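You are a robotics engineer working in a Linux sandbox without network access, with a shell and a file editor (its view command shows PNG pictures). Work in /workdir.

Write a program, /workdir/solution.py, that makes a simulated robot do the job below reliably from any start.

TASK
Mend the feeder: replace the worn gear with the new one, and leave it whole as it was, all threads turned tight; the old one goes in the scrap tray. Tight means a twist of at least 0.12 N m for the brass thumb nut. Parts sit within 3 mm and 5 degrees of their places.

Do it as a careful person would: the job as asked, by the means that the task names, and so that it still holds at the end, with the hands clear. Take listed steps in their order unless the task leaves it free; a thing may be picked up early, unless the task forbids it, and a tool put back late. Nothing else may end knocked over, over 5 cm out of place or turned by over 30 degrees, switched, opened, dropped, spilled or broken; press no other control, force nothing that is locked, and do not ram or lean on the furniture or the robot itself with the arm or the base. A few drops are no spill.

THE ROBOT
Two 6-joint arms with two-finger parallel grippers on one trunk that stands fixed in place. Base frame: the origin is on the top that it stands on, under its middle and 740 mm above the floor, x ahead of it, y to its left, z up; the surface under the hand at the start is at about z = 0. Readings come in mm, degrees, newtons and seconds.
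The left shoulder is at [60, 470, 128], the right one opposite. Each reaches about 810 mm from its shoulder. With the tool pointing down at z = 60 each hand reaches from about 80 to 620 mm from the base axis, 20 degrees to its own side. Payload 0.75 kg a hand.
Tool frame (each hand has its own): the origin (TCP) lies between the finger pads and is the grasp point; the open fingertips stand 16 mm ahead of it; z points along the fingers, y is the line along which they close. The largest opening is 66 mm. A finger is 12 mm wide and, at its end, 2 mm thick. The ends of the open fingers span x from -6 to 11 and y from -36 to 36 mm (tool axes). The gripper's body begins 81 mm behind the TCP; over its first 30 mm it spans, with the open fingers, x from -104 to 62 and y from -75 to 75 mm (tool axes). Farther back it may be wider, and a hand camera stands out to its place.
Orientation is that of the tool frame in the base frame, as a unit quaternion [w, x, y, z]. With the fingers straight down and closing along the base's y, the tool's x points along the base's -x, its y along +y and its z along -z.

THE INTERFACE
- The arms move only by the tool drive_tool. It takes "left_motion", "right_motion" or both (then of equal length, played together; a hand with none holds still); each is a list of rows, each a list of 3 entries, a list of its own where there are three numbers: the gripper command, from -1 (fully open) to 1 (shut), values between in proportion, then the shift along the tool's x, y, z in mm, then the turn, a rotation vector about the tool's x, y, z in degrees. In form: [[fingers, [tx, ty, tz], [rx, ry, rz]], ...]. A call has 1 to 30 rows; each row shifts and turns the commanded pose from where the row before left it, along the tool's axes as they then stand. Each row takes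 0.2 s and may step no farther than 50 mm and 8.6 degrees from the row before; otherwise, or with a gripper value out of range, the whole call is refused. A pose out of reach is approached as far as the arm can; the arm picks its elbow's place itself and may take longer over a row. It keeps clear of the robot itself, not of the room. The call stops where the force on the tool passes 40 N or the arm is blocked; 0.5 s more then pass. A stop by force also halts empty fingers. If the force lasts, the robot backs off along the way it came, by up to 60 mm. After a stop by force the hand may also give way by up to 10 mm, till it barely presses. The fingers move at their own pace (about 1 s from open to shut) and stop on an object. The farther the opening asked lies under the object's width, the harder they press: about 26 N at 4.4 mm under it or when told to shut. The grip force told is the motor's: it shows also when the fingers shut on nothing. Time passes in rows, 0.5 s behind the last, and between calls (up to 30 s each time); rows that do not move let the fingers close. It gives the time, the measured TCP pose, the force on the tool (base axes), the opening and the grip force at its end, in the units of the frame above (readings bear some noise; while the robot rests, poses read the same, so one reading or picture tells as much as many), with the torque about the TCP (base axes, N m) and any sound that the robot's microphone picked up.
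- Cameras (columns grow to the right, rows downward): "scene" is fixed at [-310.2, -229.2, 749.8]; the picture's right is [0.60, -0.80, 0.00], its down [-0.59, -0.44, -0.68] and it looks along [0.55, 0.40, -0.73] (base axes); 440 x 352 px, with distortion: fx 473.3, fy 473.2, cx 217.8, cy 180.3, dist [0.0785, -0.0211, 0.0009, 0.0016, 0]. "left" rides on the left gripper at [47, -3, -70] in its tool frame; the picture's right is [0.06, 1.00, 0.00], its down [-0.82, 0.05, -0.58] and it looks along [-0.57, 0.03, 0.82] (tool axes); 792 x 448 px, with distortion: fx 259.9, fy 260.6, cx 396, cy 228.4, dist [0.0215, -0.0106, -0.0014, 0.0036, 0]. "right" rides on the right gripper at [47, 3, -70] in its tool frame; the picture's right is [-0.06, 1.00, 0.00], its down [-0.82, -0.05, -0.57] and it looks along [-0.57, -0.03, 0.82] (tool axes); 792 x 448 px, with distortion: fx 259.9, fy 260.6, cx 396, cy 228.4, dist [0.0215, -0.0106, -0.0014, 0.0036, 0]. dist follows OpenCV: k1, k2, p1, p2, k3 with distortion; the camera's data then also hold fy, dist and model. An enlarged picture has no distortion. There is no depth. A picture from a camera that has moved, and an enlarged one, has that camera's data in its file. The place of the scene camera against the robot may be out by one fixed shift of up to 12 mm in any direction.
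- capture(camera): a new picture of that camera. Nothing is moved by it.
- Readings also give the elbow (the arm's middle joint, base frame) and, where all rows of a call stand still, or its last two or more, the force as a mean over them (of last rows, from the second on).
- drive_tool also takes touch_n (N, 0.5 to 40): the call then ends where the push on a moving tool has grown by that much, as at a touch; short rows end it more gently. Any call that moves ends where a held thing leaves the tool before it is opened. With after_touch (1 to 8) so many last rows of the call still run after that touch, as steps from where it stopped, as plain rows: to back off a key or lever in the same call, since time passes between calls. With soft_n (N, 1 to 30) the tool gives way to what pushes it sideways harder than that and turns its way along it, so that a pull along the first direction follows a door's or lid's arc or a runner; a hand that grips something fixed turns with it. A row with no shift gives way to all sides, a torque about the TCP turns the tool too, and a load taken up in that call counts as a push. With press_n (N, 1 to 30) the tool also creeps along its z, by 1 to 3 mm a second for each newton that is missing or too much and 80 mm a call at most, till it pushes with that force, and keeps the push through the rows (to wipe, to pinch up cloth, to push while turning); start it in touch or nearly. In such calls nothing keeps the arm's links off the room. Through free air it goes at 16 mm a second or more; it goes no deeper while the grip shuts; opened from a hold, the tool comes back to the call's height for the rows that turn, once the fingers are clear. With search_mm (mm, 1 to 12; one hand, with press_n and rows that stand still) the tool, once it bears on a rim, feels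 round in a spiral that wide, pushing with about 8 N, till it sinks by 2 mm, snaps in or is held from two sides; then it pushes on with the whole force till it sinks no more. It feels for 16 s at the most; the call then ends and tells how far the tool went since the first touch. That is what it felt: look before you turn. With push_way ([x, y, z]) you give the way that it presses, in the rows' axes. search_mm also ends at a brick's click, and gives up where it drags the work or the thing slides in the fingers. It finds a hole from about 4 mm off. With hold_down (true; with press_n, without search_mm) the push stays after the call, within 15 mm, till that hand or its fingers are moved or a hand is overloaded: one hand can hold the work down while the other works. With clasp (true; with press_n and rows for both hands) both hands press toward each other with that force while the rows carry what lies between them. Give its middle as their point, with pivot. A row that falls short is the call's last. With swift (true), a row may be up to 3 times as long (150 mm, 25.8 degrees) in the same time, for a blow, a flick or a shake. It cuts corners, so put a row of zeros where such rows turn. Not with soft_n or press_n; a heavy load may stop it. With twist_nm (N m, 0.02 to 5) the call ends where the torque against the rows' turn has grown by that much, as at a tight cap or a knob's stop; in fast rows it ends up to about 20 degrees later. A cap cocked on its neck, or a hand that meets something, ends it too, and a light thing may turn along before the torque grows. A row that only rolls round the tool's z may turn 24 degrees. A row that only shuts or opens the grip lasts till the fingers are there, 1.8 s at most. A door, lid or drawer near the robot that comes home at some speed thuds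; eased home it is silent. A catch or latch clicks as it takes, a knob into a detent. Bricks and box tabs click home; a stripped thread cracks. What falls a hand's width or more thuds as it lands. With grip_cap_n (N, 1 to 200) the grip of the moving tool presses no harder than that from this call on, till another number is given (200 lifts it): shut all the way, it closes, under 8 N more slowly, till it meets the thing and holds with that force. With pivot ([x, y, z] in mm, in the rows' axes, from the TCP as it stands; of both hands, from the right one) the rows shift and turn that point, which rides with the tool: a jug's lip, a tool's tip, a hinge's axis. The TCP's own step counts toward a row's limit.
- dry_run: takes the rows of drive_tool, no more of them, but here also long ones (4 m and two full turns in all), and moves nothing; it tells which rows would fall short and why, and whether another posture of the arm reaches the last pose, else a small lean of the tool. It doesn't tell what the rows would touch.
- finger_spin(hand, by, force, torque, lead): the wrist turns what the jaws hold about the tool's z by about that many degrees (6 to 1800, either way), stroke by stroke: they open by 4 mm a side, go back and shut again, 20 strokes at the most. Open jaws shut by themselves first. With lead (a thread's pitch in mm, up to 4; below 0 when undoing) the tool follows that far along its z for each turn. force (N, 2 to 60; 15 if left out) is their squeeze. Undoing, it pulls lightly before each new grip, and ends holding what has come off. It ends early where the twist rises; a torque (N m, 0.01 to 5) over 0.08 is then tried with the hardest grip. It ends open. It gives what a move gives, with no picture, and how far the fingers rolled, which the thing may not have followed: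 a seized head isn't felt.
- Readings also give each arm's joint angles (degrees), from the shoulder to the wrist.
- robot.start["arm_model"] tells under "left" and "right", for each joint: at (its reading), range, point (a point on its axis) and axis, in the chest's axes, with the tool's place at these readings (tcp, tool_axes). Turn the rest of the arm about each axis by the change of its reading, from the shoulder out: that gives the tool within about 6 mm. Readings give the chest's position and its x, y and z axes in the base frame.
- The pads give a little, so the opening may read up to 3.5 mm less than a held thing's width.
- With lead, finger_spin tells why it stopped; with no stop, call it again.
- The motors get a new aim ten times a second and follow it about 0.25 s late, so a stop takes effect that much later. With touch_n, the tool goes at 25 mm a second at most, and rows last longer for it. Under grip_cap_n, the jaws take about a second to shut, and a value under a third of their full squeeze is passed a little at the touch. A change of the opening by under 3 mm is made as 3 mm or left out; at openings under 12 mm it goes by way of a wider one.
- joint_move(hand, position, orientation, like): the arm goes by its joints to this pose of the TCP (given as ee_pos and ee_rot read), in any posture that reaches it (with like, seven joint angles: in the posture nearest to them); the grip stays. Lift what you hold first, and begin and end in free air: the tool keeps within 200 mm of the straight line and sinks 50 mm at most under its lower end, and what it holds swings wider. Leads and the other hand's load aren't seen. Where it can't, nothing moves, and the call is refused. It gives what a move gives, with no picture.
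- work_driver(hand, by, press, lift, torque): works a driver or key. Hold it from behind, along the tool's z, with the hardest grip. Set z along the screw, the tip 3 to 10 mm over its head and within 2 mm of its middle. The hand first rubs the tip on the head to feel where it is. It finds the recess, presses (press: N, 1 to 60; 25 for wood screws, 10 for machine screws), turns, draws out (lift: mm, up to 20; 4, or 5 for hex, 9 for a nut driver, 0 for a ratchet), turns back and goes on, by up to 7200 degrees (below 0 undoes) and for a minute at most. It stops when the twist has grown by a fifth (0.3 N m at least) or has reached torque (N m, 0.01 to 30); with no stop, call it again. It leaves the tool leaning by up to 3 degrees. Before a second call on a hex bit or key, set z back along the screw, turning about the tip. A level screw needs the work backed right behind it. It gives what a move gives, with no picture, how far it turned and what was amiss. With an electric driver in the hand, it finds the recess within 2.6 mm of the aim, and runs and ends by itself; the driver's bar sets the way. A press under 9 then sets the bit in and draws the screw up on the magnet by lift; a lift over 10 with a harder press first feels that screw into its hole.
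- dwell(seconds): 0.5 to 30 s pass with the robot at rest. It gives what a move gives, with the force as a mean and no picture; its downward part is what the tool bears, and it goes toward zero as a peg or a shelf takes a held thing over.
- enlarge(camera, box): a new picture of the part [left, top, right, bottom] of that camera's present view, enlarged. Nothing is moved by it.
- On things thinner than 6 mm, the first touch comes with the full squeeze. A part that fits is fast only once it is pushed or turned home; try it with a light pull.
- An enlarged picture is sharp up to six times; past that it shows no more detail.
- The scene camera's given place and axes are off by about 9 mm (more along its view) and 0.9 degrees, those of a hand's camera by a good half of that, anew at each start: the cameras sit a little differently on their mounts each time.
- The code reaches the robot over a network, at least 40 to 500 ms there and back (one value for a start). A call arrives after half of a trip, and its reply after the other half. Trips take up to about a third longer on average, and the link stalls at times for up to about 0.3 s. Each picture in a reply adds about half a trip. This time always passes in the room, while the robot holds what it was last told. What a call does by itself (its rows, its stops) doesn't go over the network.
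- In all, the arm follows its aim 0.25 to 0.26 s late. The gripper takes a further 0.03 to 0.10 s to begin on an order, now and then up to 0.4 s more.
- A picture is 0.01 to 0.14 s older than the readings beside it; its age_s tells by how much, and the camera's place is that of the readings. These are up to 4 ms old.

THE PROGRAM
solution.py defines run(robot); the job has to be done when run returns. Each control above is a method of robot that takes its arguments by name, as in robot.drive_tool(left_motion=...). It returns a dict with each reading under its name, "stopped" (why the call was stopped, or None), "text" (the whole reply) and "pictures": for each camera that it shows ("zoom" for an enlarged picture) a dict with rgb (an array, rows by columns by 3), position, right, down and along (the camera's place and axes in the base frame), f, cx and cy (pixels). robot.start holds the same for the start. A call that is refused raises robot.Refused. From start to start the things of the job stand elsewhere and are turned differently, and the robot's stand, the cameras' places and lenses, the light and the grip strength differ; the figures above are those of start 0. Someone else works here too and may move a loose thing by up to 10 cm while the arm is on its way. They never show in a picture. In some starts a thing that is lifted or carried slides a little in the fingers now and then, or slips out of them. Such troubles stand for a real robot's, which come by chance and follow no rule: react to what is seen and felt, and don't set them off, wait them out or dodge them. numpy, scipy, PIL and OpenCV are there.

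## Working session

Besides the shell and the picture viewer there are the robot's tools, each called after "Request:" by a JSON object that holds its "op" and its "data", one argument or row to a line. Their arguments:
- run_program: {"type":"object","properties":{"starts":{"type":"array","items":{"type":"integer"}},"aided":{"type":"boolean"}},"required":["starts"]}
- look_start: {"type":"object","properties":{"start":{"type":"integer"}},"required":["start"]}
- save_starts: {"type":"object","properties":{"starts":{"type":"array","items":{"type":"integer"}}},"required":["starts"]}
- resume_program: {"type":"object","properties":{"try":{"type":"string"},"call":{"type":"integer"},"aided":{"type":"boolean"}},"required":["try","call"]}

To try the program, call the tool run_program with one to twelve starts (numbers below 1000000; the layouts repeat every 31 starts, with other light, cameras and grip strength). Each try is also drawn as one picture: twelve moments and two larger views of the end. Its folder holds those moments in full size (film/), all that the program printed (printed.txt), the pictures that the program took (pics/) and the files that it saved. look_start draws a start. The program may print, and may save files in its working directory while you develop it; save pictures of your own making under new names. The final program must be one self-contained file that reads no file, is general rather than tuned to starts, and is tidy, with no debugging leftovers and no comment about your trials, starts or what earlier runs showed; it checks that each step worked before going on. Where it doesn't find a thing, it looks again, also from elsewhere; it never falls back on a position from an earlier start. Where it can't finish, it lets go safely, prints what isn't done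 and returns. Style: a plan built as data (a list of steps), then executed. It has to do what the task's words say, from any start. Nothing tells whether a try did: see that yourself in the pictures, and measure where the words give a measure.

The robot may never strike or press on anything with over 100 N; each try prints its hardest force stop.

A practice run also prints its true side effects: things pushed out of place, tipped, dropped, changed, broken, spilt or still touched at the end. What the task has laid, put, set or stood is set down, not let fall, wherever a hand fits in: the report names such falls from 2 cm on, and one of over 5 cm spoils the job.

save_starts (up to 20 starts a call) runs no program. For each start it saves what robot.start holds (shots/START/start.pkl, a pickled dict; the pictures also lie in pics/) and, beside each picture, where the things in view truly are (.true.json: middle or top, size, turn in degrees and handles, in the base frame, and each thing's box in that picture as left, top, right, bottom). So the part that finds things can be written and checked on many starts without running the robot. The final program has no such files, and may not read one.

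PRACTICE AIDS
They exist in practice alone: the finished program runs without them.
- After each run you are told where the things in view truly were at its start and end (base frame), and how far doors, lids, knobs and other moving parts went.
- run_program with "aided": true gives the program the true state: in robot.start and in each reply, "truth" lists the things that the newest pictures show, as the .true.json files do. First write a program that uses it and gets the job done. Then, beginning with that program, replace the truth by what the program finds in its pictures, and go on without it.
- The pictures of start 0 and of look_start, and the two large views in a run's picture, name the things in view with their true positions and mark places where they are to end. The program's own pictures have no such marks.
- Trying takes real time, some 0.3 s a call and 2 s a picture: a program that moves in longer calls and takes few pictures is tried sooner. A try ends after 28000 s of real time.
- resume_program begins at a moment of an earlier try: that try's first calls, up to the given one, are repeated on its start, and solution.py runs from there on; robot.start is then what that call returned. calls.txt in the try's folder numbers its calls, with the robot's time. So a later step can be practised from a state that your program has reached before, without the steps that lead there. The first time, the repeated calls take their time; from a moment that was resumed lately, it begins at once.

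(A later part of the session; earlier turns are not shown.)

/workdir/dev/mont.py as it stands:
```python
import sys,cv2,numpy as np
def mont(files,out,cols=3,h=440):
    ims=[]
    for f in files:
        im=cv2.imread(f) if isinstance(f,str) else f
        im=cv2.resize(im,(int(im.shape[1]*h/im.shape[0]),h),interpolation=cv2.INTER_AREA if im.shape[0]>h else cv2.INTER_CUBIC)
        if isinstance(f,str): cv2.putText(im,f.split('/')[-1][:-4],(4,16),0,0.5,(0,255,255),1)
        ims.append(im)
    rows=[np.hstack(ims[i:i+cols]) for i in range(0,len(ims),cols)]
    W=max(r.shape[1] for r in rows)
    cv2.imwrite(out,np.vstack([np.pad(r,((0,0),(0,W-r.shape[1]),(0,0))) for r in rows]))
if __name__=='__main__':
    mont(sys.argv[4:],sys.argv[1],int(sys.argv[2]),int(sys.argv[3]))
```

```bash
cd /workdir; ls; wc -l src/*.py dev/*.py; cat src/a_geom.py src/b_shape.py src/b_things.py
```

```text
dev
pics
runs
shots
solution.py
src
start0
tmp
   66 src/a_geom.py
  100 src/b_shape.py
   39 src/b_things.py
  167 src/c_view.py
  185 src/d_arm.py
   62 src/e_see.py
   17 dev/an1.py
   10 dev/an2.py
   15 dev/an3.py
   43 dev/an4.py
   32 dev/an5.py
   20 dev/an6.py
   15 dev/an7.py
    9 dev/an8.py
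   31 dev/an9.py
   46 dev/ba.py
    5 dev/build.py
   30 dev/lib.py
   13 dev/mont.py
   14 dev/sheet.py
   45 dev/x1.py
   70 dev/xl.py
 1034 total
import cv2
import numpy as np
from scipy.spatial.transform import Rotation


# ---------------------------------------------------------------- geometry (mm, degrees)

def frame(pos=(0, 0, 0), rot=None):
    T = np.eye(4)
    T[:3, 3] = pos
    if rot is not None:
        T[:3, :3] = rot
    return T


def shift(x=0.0, y=0.0, z=0.0):
    return frame((x, y, z))


def turn(x=0.0, y=0.0, z=0.0):
    return frame(rot=Rotation.from_rotvec([x, y, z], degrees=True).as_matrix())


def inv(T):
    return frame(-T[:3, :3].T @ T[:3, 3], T[:3, :3].T)


def apply(T, points):
    return np.asarray(points, float) @ T[:3, :3].T + T[:3, 3]


def rotvec(T):
    return Rotation.from_matrix(T[:3, :3]).as_rotvec(degrees=True)


def twist(T):
    """A small pose as six numbers: shift, then turn."""
    return np.r_[T[:3, 3], rotvec(T)]


def untwist(v):
    return shift(*v[:3]) @ turn(*v[3:])


def heading(T):
    return np.degrees(np.arctan2(T[1, 0], T[0, 0]))


def lean(T):
    """Angle between a pose's z axis and the z axis of the frame that it is given in."""
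    return np.degrees(np.arccos(np.clip(T[2, 2], -1, 1)))


def wrap(angle, period=360.0):
    return (angle + period / 2) % period - period / 2


def unit(v):
    return v / (np.linalg.norm(v, axis=-1, keepdims=True) + 1e-12)


def norm(v):
    return float(np.linalg.norm(v))


DOWN = turn(y=180)


# ---------------------------------------------------------------- shapes of the things

# Each material with the colours in which it may show; "rest" is whatever lies behind.
COLOURS = {
    "rest": [(130, 137, 143), (215, 175, 125)],
    "black": [(50, 50, 55)],
    "finger": [(28, 26, 25)],
    "teal": [(35, 115, 110)],
    "orange": [(200, 95, 50)],
    "red": [(175, 45, 42)],
    "wood": [(215, 175, 125)],
    "grey": [(85, 85, 88), (175, 175, 180)],
    "steel": [(70, 70, 70), (200, 200, 200)],
    "white": [(215, 212, 205)],
    "brass": [(150, 110, 30), (255, 250, 215)],
    "hole": [(35, 24, 10)],
}
MATERIALS = list(COLOURS)


def circle(radius, x=0.0, y=0.0, n=32):
    a = (np.arange(n) + 0.5) * 2 * np.pi / n
    return np.c_[x + radius * np.cos(a), y + radius * np.sin(a)]


def oblong(x0, x1, y0, y1, corner=0.0, n=3):
    """Outline of a rectangle whose corners are rounded in n straight pieces."""
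    if corner <= 0:
        return np.array([[x1, y1], [x0, y1], [x0, y0], [x1, y0]], float)
    centres = oblong(x0 + corner, x1 - corner, y0 + corner, y1 - corner)
    return np.array([c + corner * np.array([np.cos(a), np.sin(a)]) for k, c in enumerate(centres)
                     for a in (k + np.arange(n + 1) / n) * np.pi / 2])


class Solid:
    """A convex solid between two anticlockwise outlines, grown by a rounding radius."""

    def __init__(self, material, low, high, rounding=0.0, weight=1.0, crease=False, foot=True):
        self.material = MATERIALS.index(material)
        self.low, self.high, self.rounding = low, high, rounding
        self.weight, self.crease, self.foot = weight, crease, foot
        following = np.roll(low, -1, 0), np.roll(high, -1, 0)
        self.sides = unit(np.cross(following[0] - high, following[1] - low))
        self.up = unit(np.cross(high, following[1]).sum(0))
        self.normals = np.vstack([self.sides, self.up, -self.up])
        self.offsets = (self.normals @ np.vstack([low, high]).T).max(1) + 0.8 * rounding

    def edges(self):
        """Each edge as its two ends, its two faces' normals, and whether it shows as a crease."""
        for i, side in enumerate(self.sides):
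            k = (i + 1) % len(self.sides)
            yield self.high[i], self.high[k], side, self.up, self.crease
            yield self.low[i], self.high[i], side, self.sides[i - 1], False
            if self.foot:
                yield self.low[i], self.low[k], side, -self.up, False


def prism(material, outline, z0, z1, pose=np.eye(4), **options):
    low, high = (apply(pose, np.c_[outline, np.full(len(outline), z)]) for z in (z0, z1))
    return Solid(material, low, high, **options)


def block(material, x0, x1, y0, y1, z0, z1, r=0.0, **options):
    return prism(material, oblong(x0 + r, x1 - r, y0 + r, y1 - r), z0 + r, z1 - r, rounding=r, **options)


class Shape:
    """A rigid thing: solids, the rims of its bores as (x, y, z, radius), and points along all edges."""

    def __init__(self, solids, bores=(), spacing=1.0):
        self.solids = solids
        rows = []
        for index, solid in enumerate(solids):
            for a, b, n0, n1, crease in solid.edges() if solid.weight else ():
                count = max(1, round(norm(b - a) / spacing))
                rows += [np.r_[a + (b - a) * (k + 0.5) / count, unit(b - a), n0, n1,
                               solid.rounding, solid.weight, solid.material, index, crease]
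                         for k in range(count)]
        for x, y, z, radius in bores:
            rows += [np.r_[x + radius * c, y + radius * s, z, -s, c, 0, -c, -s, 0, 0, 0, 1,
                           0, 1, solids[0].material, -1, 2] for c, s in circle(1, n=24)]
        rows = np.array(rows)
        self.points, self.tangents, self.n0, self.n1 = np.split(rows[:, :12], 4, axis=1)
        self.rounding, self.weight = rows[:, 12], rows[:, 13]
        self.material, self.index, self.kind = rows[:, 14:].astype(int).T
        self.corners = np.vstack([np.vstack([s.low, s.high]) for s in solids])

    def hit(self, eye, rays):
        """Depth and material at which rays from the eye first meet the shape (inf and 0 for a miss)."""
        depth, material = np.full(len(rays), np.inf), np.zeros(len(rays), int)
        for solid in self.solids:
            slope = rays @ solid.normals.T
            slope[np.abs(slope) < 1e-9] = 1e-9
            t = (solid.offsets - solid.normals @ eye) / slope
            enter, leave = np.where(slope < 0, t, 0).max(1), np.where(slope > 0, t, np.inf).min(1)
            nearer = (enter < leave) & (enter < depth)
            depth[nearer], material[nearer] = enter[nearer], solid.material
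        return depth, material


# The feeder's frame: origin on the table under the shaft, x along the cover towards the lever.
# A part's frame: origin at the foot of its bore (the cover: between its bores), axes as when fitted.

def feeder_solids():
    solids = [block("black", -55, 55, -45, 45, 0, 10, 1.5, foot=False),
              prism("teal", oblong(-43, 43, -29, 29, 6), 52, 58),
              block("teal", -29, 29, -15, 15, 14, 52, weight=0),
              block("teal", -47, 47, -15, 15, 10, 14, weight=0),
              block("teal", 27.5, 33.5, -25, -17, 58, 68, 0.7),
              prism("steel", circle(2.5, n=16), 58, 70),
              prism("steel", circle(2.5, 20, 20, n=16), 58, 76)]
    for side in (1, -1):
        outward = shift(8, 0, 64) @ turn(x=-90 * side)
        solids += [block("teal", 3.5, 12.5, *sorted([12.5 * side, 29 * side]), 58, 68, 0.7),
                   prism("brass", circle(4, n=6), 29, 33, outward, weight=0),
                   prism("white", circle(1.8, n=16), 33, 43, outward),
                   prism("teal", circle(6, 35 * side), 58, 80),
                   prism("steel", circle(2.5, 35 * side, n=16), 80, 92)]
    return solids


def finger_shape(opening):
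    """The ends of both fingers in the tool's frame."""
    root = np.array([[16.6, 22.1, -30], [-13, 22.1, -30], [-19.1, 4.5, -30], [16.6, 4.5, -30]])
    tip = np.array([[7.4, 1.8, 16.1], [-2.5, 1.8, 16.1], [-2.5, 0, 16.1], [7.4, 0, 16.1]])
    root, tip = root + [0, opening / 2, 0], tip + [0, opening / 2, 0]
    return Shape([Solid("finger", root, tip, foot=False),
                  Solid("finger", (root * [1, -1, 1])[::-1], (tip * [1, -1, 1])[::-1], foot=False)], spacing=0.6)


FEEDER = Shape(feeder_solids())
NUT = Shape([prism("brass", circle(12.1), 5, 14, crease=True), prism("brass", circle(7), 0, 5)],
            [(0, 0, 14, 3.3)], spacing=0.7)
COVER = Shape([prism("grey", oblong(-43, 43, -15, 15, 6, 2), 0, 6), block("grey", -13, 13, -7, 7, 4, 18, 1.5)],
              [(35, 0, 6, 3.3), (-35, 0, 6, 3.3)])
LEVER = Shape([prism("orange", oblong(-6, 6, -64, 6, 4), 0.5, 20)], [(0, 0, 20, 3.2)])
GEAR = Shape([prism("brass", circle(8), 0, 14, crease=True)], [(0, 0, 14, 2.9)], spacing=0.5)
```

```bash
cd /workdir; cat src/c_view.py src/d_arm.py
```

```text
# ---------------------------------------------------------------- fitting shapes to pictures

def tone(rgb):
    """Brightness and two colour contrasts, whose differences hardly depend on the light."""
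    log = np.log(np.asarray(rgb, np.float32) + 14)
    return np.stack([log.mean(-1) * 0.6, log[..., 0] - log[..., 1], log[..., 1] - log[..., 2]], -1)


def expected_steps():
    """For each inner and outer material, the ways in which the tone may step across their edge."""
    steps = np.zeros((len(MATERIALS), len(MATERIALS), 4, 3), np.float32)
    for i, inner in enumerate(COLOURS.values()):
        for k, outer in enumerate(COLOURS.values()):
            ways = [unit(tone(b) - tone(a)) for a in inner for b in outer] if i != k else [(1, 0, 0), (-1, 0, 0)]
            steps[i, k] = (ways * 4)[:4]
    return steps


STEPS = expected_steps()


class View:
    """A picture without distortion. Poses of things in it are given in the camera's frame."""

    def __init__(self, picture):
        self.rgb = picture["rgb"]
        self.f, self.centre = picture["f"], np.array([picture["cx"], picture["cy"]])
        if picture.get("dist") is not None:
            cx, cy = self.centre
            lens = np.array([[self.f, 0, cx], [0, picture["fy"], cy], [0, 0, 1]])
            ideal = np.array([[self.f, 0, cx], [0, self.f, cy], [0, 0, 1]])
            self.rgb = cv2.undistort(self.rgb, lens, np.array(picture["dist"], float), None, ideal)
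        axes = np.array([picture["right"], picture["down"], picture["along"]]).T
        self.pose = frame(picture["position"], Rotation.from_matrix(axes).as_matrix())
        self.size = np.array(self.rgb.shape[1::-1])
        self.smooth = cv2.GaussianBlur(self.rgb.astype(np.float32), (0, 0), 0.9)

    def project(self, points):
        return self.f * points[..., :2] / np.maximum(points[..., 2:], 1.0) + self.centre

    def rays(self, pixels):
        flat = (np.asarray(pixels, float) - self.centre) / self.f
        return np.concatenate([flat, np.ones_like(flat[..., :1])], -1)

    def inside(self, pixels, margin=0):
        return ((pixels >= margin) & (pixels <= self.size - 1 - margin)).all(-1)

    def colours(self, pixels):
        pixels = np.asarray(pixels, np.float32)
        return cv2.remap(self.smooth, pixels[..., 0], pixels[..., 1], cv2.INTER_LINEAR, None, cv2.BORDER_REPLICATE)

    def cast(self, pixels, things):
        """Depth and material of what the (shape, pose) pairs show at these pixels."""
        rays = self.rays(pixels)
        depth, material = np.full(len(rays), np.inf), np.zeros(len(rays), int)
        for shape, pose in things:
            d, m = shape.hit(inv(pose)[:3, 3], rays @ pose[:3, :3])
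            material[d < depth] = m[d < depth]
            depth = np.minimum(d, depth)
        return depth, material

    def outline(self, shape, pose, others=()):
        """The shape's edge points that should show, each with its normal, tone steps and weight."""
        sight = unit(inv(pose)[:3, 3] - shape.points)
        facing0, facing1 = (sight * shape.n0).sum(1), (sight * shape.n1).sum(1)
        contour = (facing0 * facing1 < 0) & (shape.kind != 2)
        crease = (shape.kind == 1) & (facing0 > 0.1) & (facing1 > 0.1)
        keep = np.flatnonzero(contour | crease | ((shape.kind == 2) & (facing1 > 0.3)))
        outward = unit(np.cross(shape.tangents[keep], sight[keep]))
        away = shape.n0[keep] + contour[keep, None] * shape.n1[keep]
        outward *= np.sign((outward * away).sum(1))[:, None]
        points = shape.points[keep] + outward * shape.rounding[keep, None]
        seen = apply(pose, points)
        pixels = self.project(seen)
        ahead = unit(self.project(apply(pose, points + 0.1 * shape.tangents[keep])) - pixels)
        normals = ahead[:, ::-1] * [1, -1]
        normals *= np.sign(((self.project(apply(pose, points + 0.1 * outward)) - pixels) * normals).sum(1))[:, None]
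        gap = np.maximum(2.5, 0.45 * self.f / seen[:, 2:] * (0.8 + shape.rounding[keep, None] / 2))
        depth, material = self.cast(np.vstack([pixels - gap * normals, pixels + gap * normals]),
                                    [(shape, pose), *others])
        (inner_depth, outer_depth), (inner, outer) = np.split(depth, 2), np.split(material, 2)
        own, line = shape.material[keep], contour[keep]
        good = self.inside(pixels, 5) & (seen[:, 2] > 10) & (inner == own) & (inner_depth > seen[:, 2] - 6)
        good &= np.where(line, (outer != own) & (outer_depth > seen[:, 2] - 0.5), outer == own)
        outer = np.where(shape.kind[keep] == 2, MATERIALS.index("hole"), outer)
        slant = np.sqrt(1 - (shape.tangents[keep] * sight[keep]).sum(1) ** 2)
        weights = shape.weight[keep] * slant * np.where(crease[keep], 0.5, 1.0)
        return points[good], normals[good], STEPS[own[good], outer[good]], weights[good], keep[good]

    def find_edges(self, pixels, normals, steps, reach):
        """Offset along each normal of the likeliest edge within reach, and how clear it is (0 to 1)."""
        n = int(np.ceil(reach)) + 4
        offsets = np.arange(-n, n + 1)
        line = pixels[:, None] + offsets[None, :, None] * normals[:, None]
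        side = 1.5 * (normals[:, ::-1] * [1, -1])[:, None]
        profile = (self.colours(line - side) + self.colours(line) + self.colours(line + side)) / 3
        tones = tone(profile)
        change = tones[:, 2:] - tones[:, :-2]
        size = np.linalg.norm(change, axis=-1) + 1e-6
        along = np.einsum("nkc,nwc->nkw", change, steps).max(-1).clip(0)
        score = along * along / size
        peak = np.zeros(score.shape, bool)
        peak[:, 3:-3] = ((score >= np.roll(score, 1, 1)) & (score >= np.roll(score, -1, 1)))[:, 3:-3]
        merit = peak * score / (score + 0.12) * np.exp(-0.5 * (offsets[1:-1] / reach) ** 2)
        rows, best = np.arange(len(pixels)), merit.argmax(1).clip(3, 2 * n - 5)
        window = profile[rows[:, None], best[:, None] + np.arange(-2, 5)]
        rise = np.einsum("nkc,nc->nk", np.diff(window, axis=1), unit(window[:, 5] - window[:, 1])).clip(0)
        rise = (rise - 0.3 * rise.max(1, keepdims=True)).clip(0) + 1e-6
        found = offsets[best + 1] + rise @ np.arange(-2.5, 3) / rise.sum(1)
        return found, (peak[rows, best] * (score[rows, best] - 0.015) / 0.05).clip(0, 1)

    def fit(self, shape, pose, spread, others=(), reaches=(12, 8, 5, 3, 2.5), prior=None):
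        """Refine a pose to the edges; spread says how far off it may be along and about its own axes.

        Returns the pose, the share of the outline that lies on edges, and the pose's covariance."""
        prior = pose if prior is None else prior
        stiffness = np.diag(1 / np.asarray(spread, float) ** 2)
        share, information = 0.0, stiffness
        for reach in reaches:
            points, normals, steps, weights, _ = self.outline(shape, pose, others)
            if len(points) < 8:
                return pose, 0.0, np.linalg.inv(stiffness)
            pixels = self.project(apply(pose, points))
            found, clear = self.find_edges(pixels, normals, steps, reach)
            targets = pixels + found[:, None] * normals
            for width in np.geomspace(reach * 0.6, max(0.7, reach * 0.2), 5):
                seen = apply(pose, points)
                misses = ((targets - self.project(seen)) * normals).sum(1)
                pull = np.c_[normals, -(normals * seen[:, :2]).sum(1) / seen[:, 2]] * self.f / seen[:, 2:]
                pull = pull @ pose[:3, :3]
                jacobian = np.c_[pull, np.radians(np.cross(points, pull))]
                trust = weights * clear / (1 + (misses / width) ** 2) ** 2 / (2.5 * width) ** 2
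                information = jacobian.T @ (jacobian * trust[:, None]) + stiffness
                gradient = jacobian.T @ (trust * misses) + stiffness @ twist(inv(pose) @ prior)
                pose = pose @ untwist(np.linalg.solve(information, gradient))
            share = float((weights * (clear > 0.3) * (np.abs(misses) < 1.5)).sum() / weights.sum())
        return pose, share, np.linalg.inv(information)

    def sweep(self, shape, poses, reach, others=(), cell=3):
        """Try each pose at all shifts in the picture up to reach; gives (score, pose), best first."""
        tones = cv2.GaussianBlur(tone(self.smooth), (0, 0), 0.6 * cell)[::cell, ::cell]
        n = int(reach / cell) + 1
        slopes = [np.pad(np.gradient(tones, axis=a), ((n, n + 1), (n, n + 1), (0, 0))) for a in (1, 0)]
        maps, results = {}, []
        for pose in poses:
            points, normals, steps, weights, _ = self.outline(shape, pose, others)
            if len(points) < 8:
                continue
            stride = max(1, len(points) // 150)
            cells = np.round(self.project(apply(pose, points)) / cell).astype(int)
            sectors = np.round(np.arctan2(normals[:, 1], normals[:, 0]) * 8 / np.pi).astype(int) % 16
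            votes = np.zeros((2 * n + 1, 2 * n + 1), np.float32)
            for (u, v), sector, ways, weight in zip(*(a[::stride] for a in (cells, sectors, steps, weights))):
                key = sector, ways.tobytes()
                if key not in maps:
                    c, s = np.float32([np.cos(sector * np.pi / 8), np.sin(sector * np.pi / 8)])
                    across = ((c * slopes[0] + s * slopes[1]) @ ways.T).max(-1)
                    lengthwise = np.linalg.norm(c * slopes[1] - s * slopes[0], axis=-1)
                    maps[key] = ((across - 0.7 * lengthwise) / 0.1).clip(0, 1)
                votes += weight * maps[key][v:v + 2 * n + 1, u:u + 2 * n + 1]
            v, u = np.unravel_index(votes.argmax(), votes.shape)
            middle = apply(pose, points).mean(0)
            moved = self.rays(self.project(middle) + cell * (np.array([u, v]) - n)) * middle[2]
            results.append((votes[v, u] / weights[::stride].sum(), shift(*(moved - middle)) @ pose))
        return sorted(results, key=lambda r: -r[0])


# ---------------------------------------------------------------- one arm

JOINTS = [0, 1, 3, 4, 5, 6]          # the readings list a seventh joint that does not move
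WIDEST = 66.0
FINGERTIP = 16.1


class Trouble(Exception):
    """A step did not work out."""


class Arm:
    """Kinematics and closed-loop motion. Poses are the tool's true ones, as far as the camera has told."""

    def __init__(self, robot, side):
        self.robot, self.side = robot, side
        self.sign = 1 if side == "left" else -1
        model = robot.start["arm_model"][side]
        self.zero, self.limits, self.pivots, self.axes = (
            np.array(model[key], float)[JOINTS] for key in ("at", "range", "point", "axis"))
        self.axes = unit(self.axes)
        self.chest = shift(*robot.start["chest position"])
        tool = Rotation.from_matrix(np.array(model["tool_axes"]).T).as_matrix()
        self.tool = frame(robot.start[side + "_ee_pos"] - self.chest[:3, 3], tool)
        self.shoulder = apply(self.chest, self.pivots[1])
        self.lens = View(robot.start["pictures"][side])
        self.camera = inv(self.chest @ self.tool) @ self.lens.pose       # in the tool's frame
        self.bias = np.zeros(6)                                          # true minus read joint angles
        self.bias_spread = np.array([1.0, 1.0, 1.5, 2.5, 2.5, 1.5])
        self.play = np.array([0.1, 0.6, 0.4, 0.15, 0.15, 0.15])          # half width of the friction's dead band
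        self.slack = np.zeros(6)                                         # where the aim lies in that band
        self.asked, self.held = WIDEST, None
        self.read(robot.start)
        self.aim = self.joints.copy()

    def forward(self, joints):
        """The tool's pose at these joint angles, and its motion (mm, degrees) per degree of each."""
        T, axes, pivots = self.chest, [], []
        turns = Rotation.from_rotvec(self.axes * (joints - self.zero)[:, None], degrees=True).as_matrix()
        for axis, pivot, R in zip(self.axes, self.pivots, turns):
            axes.append(T[:3, :3] @ axis)
            pivots.append(apply(T, pivot))
            T = T @ frame(pivot - R @ pivot, R)
        T, axes = T @ self.tool, np.array(axes)
        return T, np.vstack([np.radians(np.cross(axes, T[:3, 3] - pivots)).T, axes.T])

    @staticmethod
    def gap(goal, pose):
        return np.r_[goal[:3, 3] - pose[:3, 3], rotvec(goal @ inv(pose))]

    def inverse(self, goal, joints):
        """Joint angles near the given ones that reach the goal, or None."""
        for _ in range(40):
            pose, jacobian = self.forward(joints)
            step = np.linalg.lstsq(jacobian, self.gap(goal, pose), rcond=None)[0]
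            joints = joints + step * min(1, 20 / (np.abs(step).max() + 1e-9))
            if np.abs(step).max() < 1e-3:
                return joints
        return None

    def read(self, reply):
        w, x, y, z = reply[self.side + "_ee_rot"]
        told = frame(reply[self.side + "_ee_pos"], Rotation.from_quat([x, y, z, w]).as_matrix())
        joints = np.array(reply[self.side + "_joint angles"])[JOINTS]
        pose, jacobian = self.forward(joints)
        trust = np.array([20, 20, 20, 20, 20, 20.0])
        self.joints = joints + np.linalg.lstsq(np.vstack([jacobian * trust[:, None], 20 * np.eye(6)]),
                                               np.r_[self.gap(told, pose) * trust, np.zeros(6)], rcond=None)[0]
        self.opening = reply[self.side + "_grip_width"]
        self.reply = reply

    @property
    def pose(self):
        return self.forward(self.joints + self.bias)[0]

    @property
    def eye(self):
        return self.pose @ self.camera

    def call(self, control, **arguments):
        """Use a control that moves the arm by itself, and go on from where that leaves it."""
        reply = getattr(self.robot, control)(**arguments)
        self.read(reply)
        self.aim, self.slack = self.joints.copy(), np.zeros(6)
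        return reply

    def rows(self, aims):
        poses = [self.forward(aim)[0] for aim in [self.aim, *aims]]
        steps = [twist(inv(a) @ b).round(4) for a, b in zip(poses, poses[1:])]
        return [[1 - 2 * self.asked / WIDEST, s[:3].tolist(), s[3:].tolist()] for s in steps]

    def drive(self, aims, **options):
        """Play joint aims, one a row. Returns why the robot stopped early, if it did."""
        for first in range(0, len(aims), 30):
            batch, joints = aims[first:first + 30], self.joints
            reply = self.robot.drive_tool(**{self.side + "_motion": self.rows(batch)}, **options)
            self.read(reply)
            if reply["stopped"]:
                self.aim, self.slack = self.joints.copy(), np.zeros(6)
                return reply["stopped"]
            self.slack = np.clip(self.slack + (batch[-1] - self.aim) - (self.joints - joints), -self.play, self.play)
            self.aim = batch[-1]
        return None

    def follow(self, path, **options):
        """Drive along read joint angles; each aim leads its joint by the friction's dead band."""
        aims, slack, previous = [], self.slack, self.joints
        for joints in path:
            change = joints - previous
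            slack = slack + (np.sign(change) * self.play - slack) * (np.abs(change) / 0.12).clip(0, 1)
            aims.append(joints + (self.aim - self.joints) + (slack - self.slack))
            previous = joints
        return self.drive(aims, **options)

    def line(self, goal, speed, start=None):
        """Read joint angles along the straight way to the goal, at up to speed mm a row."""
        joints = (self.joints if start is None else start) + self.bias
        begin = self.forward(joints)[0]
        way, spin = goal[:3, 3] - begin[:3, 3], rotvec(inv(begin) @ goal)
        final = self.inverse(goal, joints)
        if final is None:
            raise Trouble("a place is out of reach")
        roll = final[5] - wrap(final[5])
        if abs(roll) > 1:
            spin = spin - 360 * unit(spin)
        count = int(np.ceil(max(norm(way) / speed, norm(spin) / 7, 1)))
        path = []
        for k in np.arange(1, count + 1) / count:
            joints = self.inverse(shift(*(k * way)) @ begin @ turn(*(k * spin)), joints)
            if joints is None:
                raise Trouble("a place is out of reach")
            path.append(joints - self.bias)
        return path

    def move(self, *goals, speed=30.0, **options):
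        path = []
        for goal in goals:
            path += self.line(goal, speed, path[-1] if path else None)
        return self.follow(path, **options)

    def settle(self, goal, point=(0, 0, 10), across=0.4, along=1.0, tilt=0.8, tries=8):
        """Nudge the tool until its point is at the goal's; small errors are left to the light joints."""
        for attempt in range(tries + 1):
            pose, jacobian = self.forward(self.joints + self.bias)
            miss = self.gap(goal @ shift(*point), pose @ shift(*point))
            print("    settle", miss)
            good = norm(miss[:2]) < across and abs(miss[2]) < along and norm(miss[3:]) < tilt
            if good or attempt == tries:
                return good
            jacobian[:3] += np.radians(np.cross(jacobian[3:].T, pose[:3, :3] @ point)).T
            care = np.array([4 / across, 4 / across, 1.5 / along, 1 / tilt, 1 / tilt, 2 / tilt])
            effort = np.diag([0.5, 4, 2, 1, 0.5, 0.5])
            for frozen in ([1, 2], [1], []):
                free = [j for j in range(6) if j not in frozen]
                step = np.zeros(6)
                step[free] = np.linalg.lstsq(np.vstack([jacobian * care[:, None], 0.3 * effort])[:, free],
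                                             np.r_[miss * care, np.zeros(6)], rcond=None)[0]
                left = miss - jacobian @ step
                if abs(left[2]) < 0.8 * along and norm(left[3:]) < 0.7 * tilt:
                    break
            self.follow([self.joints + step] * 2)

    def grip(self, opening, **options):
        """Open or shut the fingers and wait until they stand still."""
        self.asked = opening
        self.drive([self.aim] * 2, **options)
        for _ in range(3):
            before = self.opening
            if abs(before - opening) < 1:
                break
            self.drive([self.aim])
            if abs(self.opening - before) < 0.3:
                break

    def measure_play(self):
        """Rock the joints to and fro in free air to find their dead bands."""
        middle, swing, lags = self.aim.copy(), np.array([1.0, 2.0, -2.0, 1.5, 1.5, 1.5]), []
        for way in (1, -1, 1, -1):
            self.drive([self.aim + (middle + way * swing - self.aim) * k / 3 for k in (1, 2, 3, 3)])
            lags.append(way * np.sign(swing) * (self.aim - self.joints))
        self.play = np.clip(0.9 * np.mean(lags, 0), 0.03, [0.3, 1.2, 1.0, 0.4, 0.4, 0.4])
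        self.slack = -np.sign(swing) * self.play
        print("play", self.play, np.array(lags).T.round(2).tolist())
```

```bash
cd /workdir; cat src/e_see.py dev/x1.py dev/lib.py dev/build.py; ls runs/010_start2 runs/010_start2/*/
```

```text
# ---------------------------------------------------------------- the things and how the hands see them

class Thing:
    """place is "feeder", "table", "hand" or "tray"; pose is in the base frame, or the tool's while held."""

    def __init__(self, name, shape, seat=None):
        self.name, self.shape, self.seat = name, shape, seat
        self.place, self.pose = "table", None


def joined(shape_poses):
    solids = [Solid(MATERIALS[s.material], apply(T, s.low), apply(T, s.high), s.rounding, s.weight, s.crease, s.foot)
              for shape, T in shape_poses for s in shape.solids]
    return Shape(solids, spacing=1.5)


def level(pose, z):
    return shift(pose[0, 3], pose[1, 3], z) @ turn(z=heading(pose))


def zoom_on(arm, points, margin):
    """An enlarged picture that shows these points of the camera's frame."""
    lens = arm.lens
    pixels = lens.project(points)
    low, high = np.clip(pixels.min(0) - margin, 0, lens.size), np.clip(pixels.max(0) + margin, 0, lens.size)
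    half = lens.size / 2 * np.clip(((high - low) / lens.size).max(), 1 / 6, 0.98)
    middle = np.clip((low + high) / 2, half, lens.size - half)
    box = np.r_[middle - half, middle + half].round().astype(int).tolist()
    return View(arm.robot.enlarge(camera=arm.side, box=box)["pictures"]["zoom"])


def in_hand(arm):
    """The fingers and what they hold, as (shape, pose) in the camera's frame."""
    tool = inv(arm.camera)
    return [(finger_shape(arm.opening), tool)] + ([(arm.held.shape, tool @ arm.held.pose)] if arm.held else [])


def calibrate_camera(arm):
    """Find where the camera sits on the hand from the outline of the open fingers."""
    fingers, given = finger_shape(arm.opening), inv(arm.camera)
    view = zoom_on(arm, apply(given, [[0, -45, 16], [0, 45, 16], [0, 0, -20]]), 35)
    guess = view.sweep(fingers, [shift(z=d) @ given for d in range(-18, 19, 3)], 120)[0][1]
    tool, share, _ = view.fit(fingers, guess, [5, 5, 5, 0.3, 0.3, 0.3], prior=given)
    print("calib", share, twist(inv(tool) @ given))
    if share > 0.6:
        arm.camera = inv(tool)
    return share > 0.6


def learn_bias(arm, seen, covariance, z):
    """A thing that stands level at height z tells how the joints' readings are off."""
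    pose = arm.eye @ seen
    tool, jacobian = arm.forward(arm.joints + arm.bias)
    jacobian[:3] += np.radians(np.cross(jacobian[3:].T, pose[:3, 3] - tool[:3, 3])).T
    miss, rows = Arm.gap(level(pose, z), pose)[2:5], jacobian[2:5]
    axes = np.kron(np.eye(2), pose[:3, :3])
    noise = (axes @ covariance @ axes.T)[2:5, 2:5]
    spread = np.diag(arm.bias_spread ** 2)
    arm.bias = arm.bias + spread @ rows.T @ np.linalg.solve(rows @ spread @ rows.T + noise, miss)
    arm.bias_spread = np.array([0.3, 0.3, 0.4, 0.5, 0.5, 0.3])
import pickle,time
np.set_printoptions(precision=2,suppress=True,linewidth=200)
LOG=[]
def keep(arm,v,tag,**k):
    LOG.append(dict(tag=tag,h=arm.side,rgb=cv2.imencode('.png',v.rgb)[1],f=v.f,c=v.centre,cam=arm.camera,pose=arm.pose,w=arm.opening,**k))
class X:
    def __init__(s,robot):
        s.robot=robot;s.L=Arm(robot,'left');s.R=Arm(robot,'right')
        f=[t for t in robot.start['truth'] if t['name']=='filament feeder'][0];s.F=shift(*f['centre'][:2],0)@turn(z=f['yaw'])
        s.parts={'n1':(NUT,shift(35,0,86)),'n2':(NUT,shift(-35,0,86)),'c':(COVER,shift(z=80)),'l':(LEVER,shift(20,20,58)),'g':(GEAR,shift(z=58))}
    def look(s,a,coarse=False,tag='f'):
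        T=inv(a.eye)@s.F;whole=joined([(FEEDER,np.eye(4))]+list(s.parts.values()))
        v=zoom_on(a,apply(T,whole.corners),25 if coarse else 8);hand=in_hand(a)
        T1=T
        if coarse:T1=v.sweep(whole,[T@turn(z=y) for y in(-6,-3,0,3,6)],80,hand)[0][1]
        T2,sh,C=v.fit(whole,T1,[6,6,6,3,3,3],hand,reaches=(16,12,8,5,3,3))
        learn_bias(a,T2,C,0);F=a.eye@T2
        print('look',tag,'%.2f'%sh,twist(inv(T)@T2),'bias',a.bias,'res',F[2,3].round(2),lean(F).round(2));s.F=level(F,0)
        keep(a,v,tag,T=T2,parts=list(s.parts));return v,T2
def tr(r,*names):
    return [(t['name'],t['centre'],t['yaw'],t['tilt']) for t in r['truth'] if t['name'] in names and 'centre' in t]
def run(robot):
  try:
    x=X(robot);a=x.L;b=x.R
    b.move(shift(250,-300,300)@DOWN)
    top=lambda p,z,yaw=0:shift(p[0],p[1],z)@turn(z=yaw)@DOWN
    a.move(top(x.F[:3,3],280),top(x.F[:3,3],170))
    calibrate_camera(a);a.measure_play()
    x.look(a,True)
    a.grip(38)
    n=lambda:apply(x.F,[35,0,0])
    a.move(top(n(),130));x.look(a)
    a.settle(top(n(),122));x.look(a)
    a.move(top(n(),106),speed=5);a.settle(top(n(),106));x.look(a)
    a.grip(0);print('w',a.opening,a.reply['left_grip_force']);x.look(a)
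    del x.parts['n1']
    t=time.time()
    for i in range(4):
        r=a.call('finger_spin',hand='left',by=-360 if i==0 else -1080,force=20,lead=-1)
        print(r['text'][r['text'].find('fingers rolled'):],r['clock'],time.time()-t,a.opening,a.joints,a.pose[:3,3]-n(),r['left_force'],r['left_wrist_torque'])
        a.asked=a.opening if r['left_grip_force']<3 else 0
        x.look(a);print(tr(robot.capture(camera='left'),'brass thumb nut','filament feeder'))
        if a.asked==0:break
  finally:
    pickle.dump(LOG,open('log.pkl','wb'))
import glob,pickle,sys,json,time
sys.path.insert(0,'/workdir/dev')
for f in sorted(glob.glob('/workdir/src/[a-z]_*.py')): exec(compile(open(f).read(),f,'exec'))
from mont import mont
np.set_printoptions(precision=2,suppress=True,linewidth=200)
def draw(v,things,scale=2,gamma=0.7,hide=(),crop=True):
    im=(255*(v.rgb/255.)**gamma).astype(np.uint8)[:,:,::-1]
    im=cv2.resize(im,None,fx=scale,fy=scale,interpolation=cv2.INTER_CUBIC);allp=[]
    for i,(s,T) in enumerate(things):
        p,n,st,w,k=v.outline(s,T,[t for j,t in enumerate(things) if j!=i]+list(hide))
        if len(p)==0:continue
        px=v.project(apply(T,p));o,c=v.find_edges(px,n,st,2.5);allp.append(px)
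        for q,oo,cc in zip(px,o,c):
            col=(0,255,0) if cc>.3 and abs(oo)<1.5 else (255,0,255)
            cv2.circle(im,tuple(np.round(((q+.5)*scale-.5)*4).astype(int)),4,col,-1,cv2.LINE_AA,2)
    if crop and allp:
        a=np.vstack(allp);lo=np.maximum(0,(a.min(0)-25)*scale).astype(int);hi=((a.max(0)+25)*scale).astype(int)
        im=im[lo[1]:hi[1],lo[0]:hi[0]]
    return im
def ortho(v,T,z,ext=(-60,60,-50,50),s=8):
    xs=np.arange(ext[0],ext[1],1/s);ys=np.arange(ext[3],ext[2],-1/s)
    X,Y=np.meshgrid(xs,ys);px=v.project(apply(T,np.stack([X,Y,X*0+z],-1))).astype(np.float32)
    im=cv2.remap(v.rgb,px[...,0],px[...,1],cv2.INTER_CUBIC)
    im=(255*(im/255.)**0.7).astype(np.uint8)[:,:,::-1].copy()
    for x in range(int(np.ceil(ext[0]/5))*5,ext[1],5):
        for y in range(int(np.ceil(ext[2]/5))*5,ext[3],5):
            cv2.circle(im,(int((x-ext[0])*s),int((ext[3]-y)*s)),1 if (x%10 or y%10) else 2,(255,0,255),-1)
        if x%10==0:cv2.putText(im,str(x),(int((x-ext[0])*s)-8,12),0,.4,(0,255,255),1)
    for y in range(int(np.ceil(ext[2]/10))*10,ext[3],10):cv2.putText(im,str(y),(0,int((ext[3]-y)*s)+4),0,.4,(0,255,255),1)
    return im
import glob,sys
parts=sorted(glob.glob('/workdir/src/*.py'))
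s=''.join(open(f).read() for f in parts)
for extra in sys.argv[1:]:s+='\n\n'+open(extra).read()
open('/workdir/solution.py','w').write(s)
runs/010_start2:
calls.txt
film
film.png
log.pkl
pics
printed.txt
solution.py

runs/010_start2/film/:
00_0s.png
01_6s.png
02_6s.png
03_13s.png
04_19s.png
05_24s.png
06_24s.png
07_29s.png
08_35s.png
09_72s.png
10_72s.png
11_73s.png

runs/010_start2/pics/:
000_left.json
000_left.png
000_right.json
000_right.png
000_scene.json
000_scene.png
003_zoom.json
003_zoom.png
009_zoom.json
009_zoom.png
013_zoom.json
013_zoom.png
022_zoom.json
022_zoom.png
034_zoom.json
034_zoom.png
039_zoom.json
039_zoom.png
042_zoom.json
042_zoom.png
043_left.json
043_left.png
```

```bash
cd /workdir; cat runs/010_start2/printed.txt; cat runs/010_start2/calls.txt | cut -c1-250; python3 dev/mont.py tmp/m.png 2 448 runs/010_start2/pics/{013,022,034,039,042}_zoom.png runs/010_start2/pics/043_left.png
```

```text
calib 0.9397189766283797 [-4.89  5.26 -0.09 -0.66 -0.23  0.26]
play [0.16 0.7  0.55 0.15 0.34 0.08] [[0.01, 0.38, 0.04, 0.27], [0.69, 0.85, 0.71, 0.87], [1.12, 0.17, 1.05, 0.1], [0.6, -0.34, 0.61, -0.21], [0.6, 0.28, 0.48, 0.15], [-0.15, 0.35, -0.03, 0.19]]
look f 0.92 [-1.17  4.99 -2.59  0.96  0.72 -0.67] bias [ 0.   -0.13 -0.27  0.67 -0.6   0.01] res 0.08 0.0
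look f 0.85 [-0.54  1.   -0.33 -0.14 -0.06  0.03] bias [ 0.   -0.17 -0.27  0.56 -0.46  0.01] res -0.0 0.0
    settle [-0.72  1.63 -9.95 -0.16  0.1   0.07]
    settle [-0.62  1.15  1.17 -0.36  0.02  0.05]
    settle [ 0.52  0.12  1.07 -0.59 -0.23  0.06]
    settle [ 0.52  0.02  0.98 -0.58 -0.23 -0.16]
    settle [-0.73  0.35  0.77 -0.46  0.05 -0.17]
    settle [-0.11 -0.12 -1.04 -0.15 -0.02 -0.17]
    settle [ 0.19 -0.72  1.37 -0.23 -0.07 -0.17]
    settle [ 0.19  0.02 -0.85 -0.   -0.03  0.26]
look f 0.84 [ 0.87 -0.33 -0.22  0.01 -0.07  0.01] bias [ 0.   -0.19 -0.27  0.59 -0.39  0.01] res -0.0 0.0
    settle [ 0.33 -0.26 -8.05  0.33  0.01  0.26]
    settle [ 0.18 -0.14 -8.28  1.01  0.24  0.05]
    settle [ 0.14 -0.05 -8.4   1.48  0.4   0.06]
    settle [ 0.14 -0.05 -8.3   1.48  0.4   0.06]
    settle [ 0.36 -0.27 -8.49  1.42  0.3   0.04]
    settle [ 0.16  0.23 -8.5   1.41  0.3   0.15]
    settle [ 0.04  0.43 -8.39  1.4   0.39  0.06]
    settle [ 0.04  0.44 -8.29  1.37  0.4   0.12]
    settle [-0.25  0.53 -8.29  1.4   0.42  0.11]
look f 0.82 [ 0.09  0.34  0.09 -0.01  0.01 -0.04] bias [ 0.   -0.18 -0.26  0.58 -0.41  0.01] res 0.0 0.0
w 23.1 33.1
look f 0.78 [ 0.14  0.53  0.06 -0.08 -0.57  0.77] bias [ 0.   -0.2  -0.16  0.66  0.05  0.01] res 0.01 0.02
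fingers rolled: -63.0
strokes: 4
stopped: the arm has no room for the strokes 72.5 34.60673451423645 23.3 [ 76.39  33.91  64.42  -0.2   81.07 145.96] [ -0.96  -1.67 103.5 ] [2.5, -1.5, -0.4] [-0.15, -0.09, -0.05]
look f 0.70 [-1.06  0.25 -0.8   0.23  0.39  0.19] bias [ 0.   -0.24 -0.27  0.76 -0.2   0.01] res 0.02 0.02
[('filament feeder', [162.0, -2.0, 46.0], -57.0, 0), ('brass thumb nut', [143.0, 28.0, 93.0], -57.0, 0), ('brass thumb nut', [181.0, -31.0, 93.0], 12.0, 0)]
1 1.0 s drive_tool
2 3.9 s drive_tool
3 4.1 s enlarge
4 5.8 s drive_tool
5 7.2 s drive_tool
6 8.7 s drive_tool
7 10.2 s drive_tool
8 10.5 s enlarge
9 12.8 s drive_tool
10 13.8 s drive_tool
11 14.1 s enlarge
12 15.4 s drive_tool
13 16.5 s drive_tool
14 17.6 s drive_tool
15 18.7 s drive_tool
16 19.7 s drive_tool
17 20.8 s drive_tool
18 21.9 s drive_tool
19 22.2 s enlarge
20 24.0 s drive_tool
21 25.0 s drive_tool
22 26.1 s drive_tool
23 27.2 s drive_tool
24 28.3 s drive_tool
25 29.4 s drive_tool
26 30.5 s drive_tool
27 31.6 s drive_tool
28 32.6 s drive_tool
29 32.9 s enlarge
30 34.0 s drive_tool
31 35.3 s drive_tool
32 36.2 s drive_tool
33 36.5 s enlarge
34 72.5 s finger_spin
35 72.7 s enlarge
36 73.1 s capture
```

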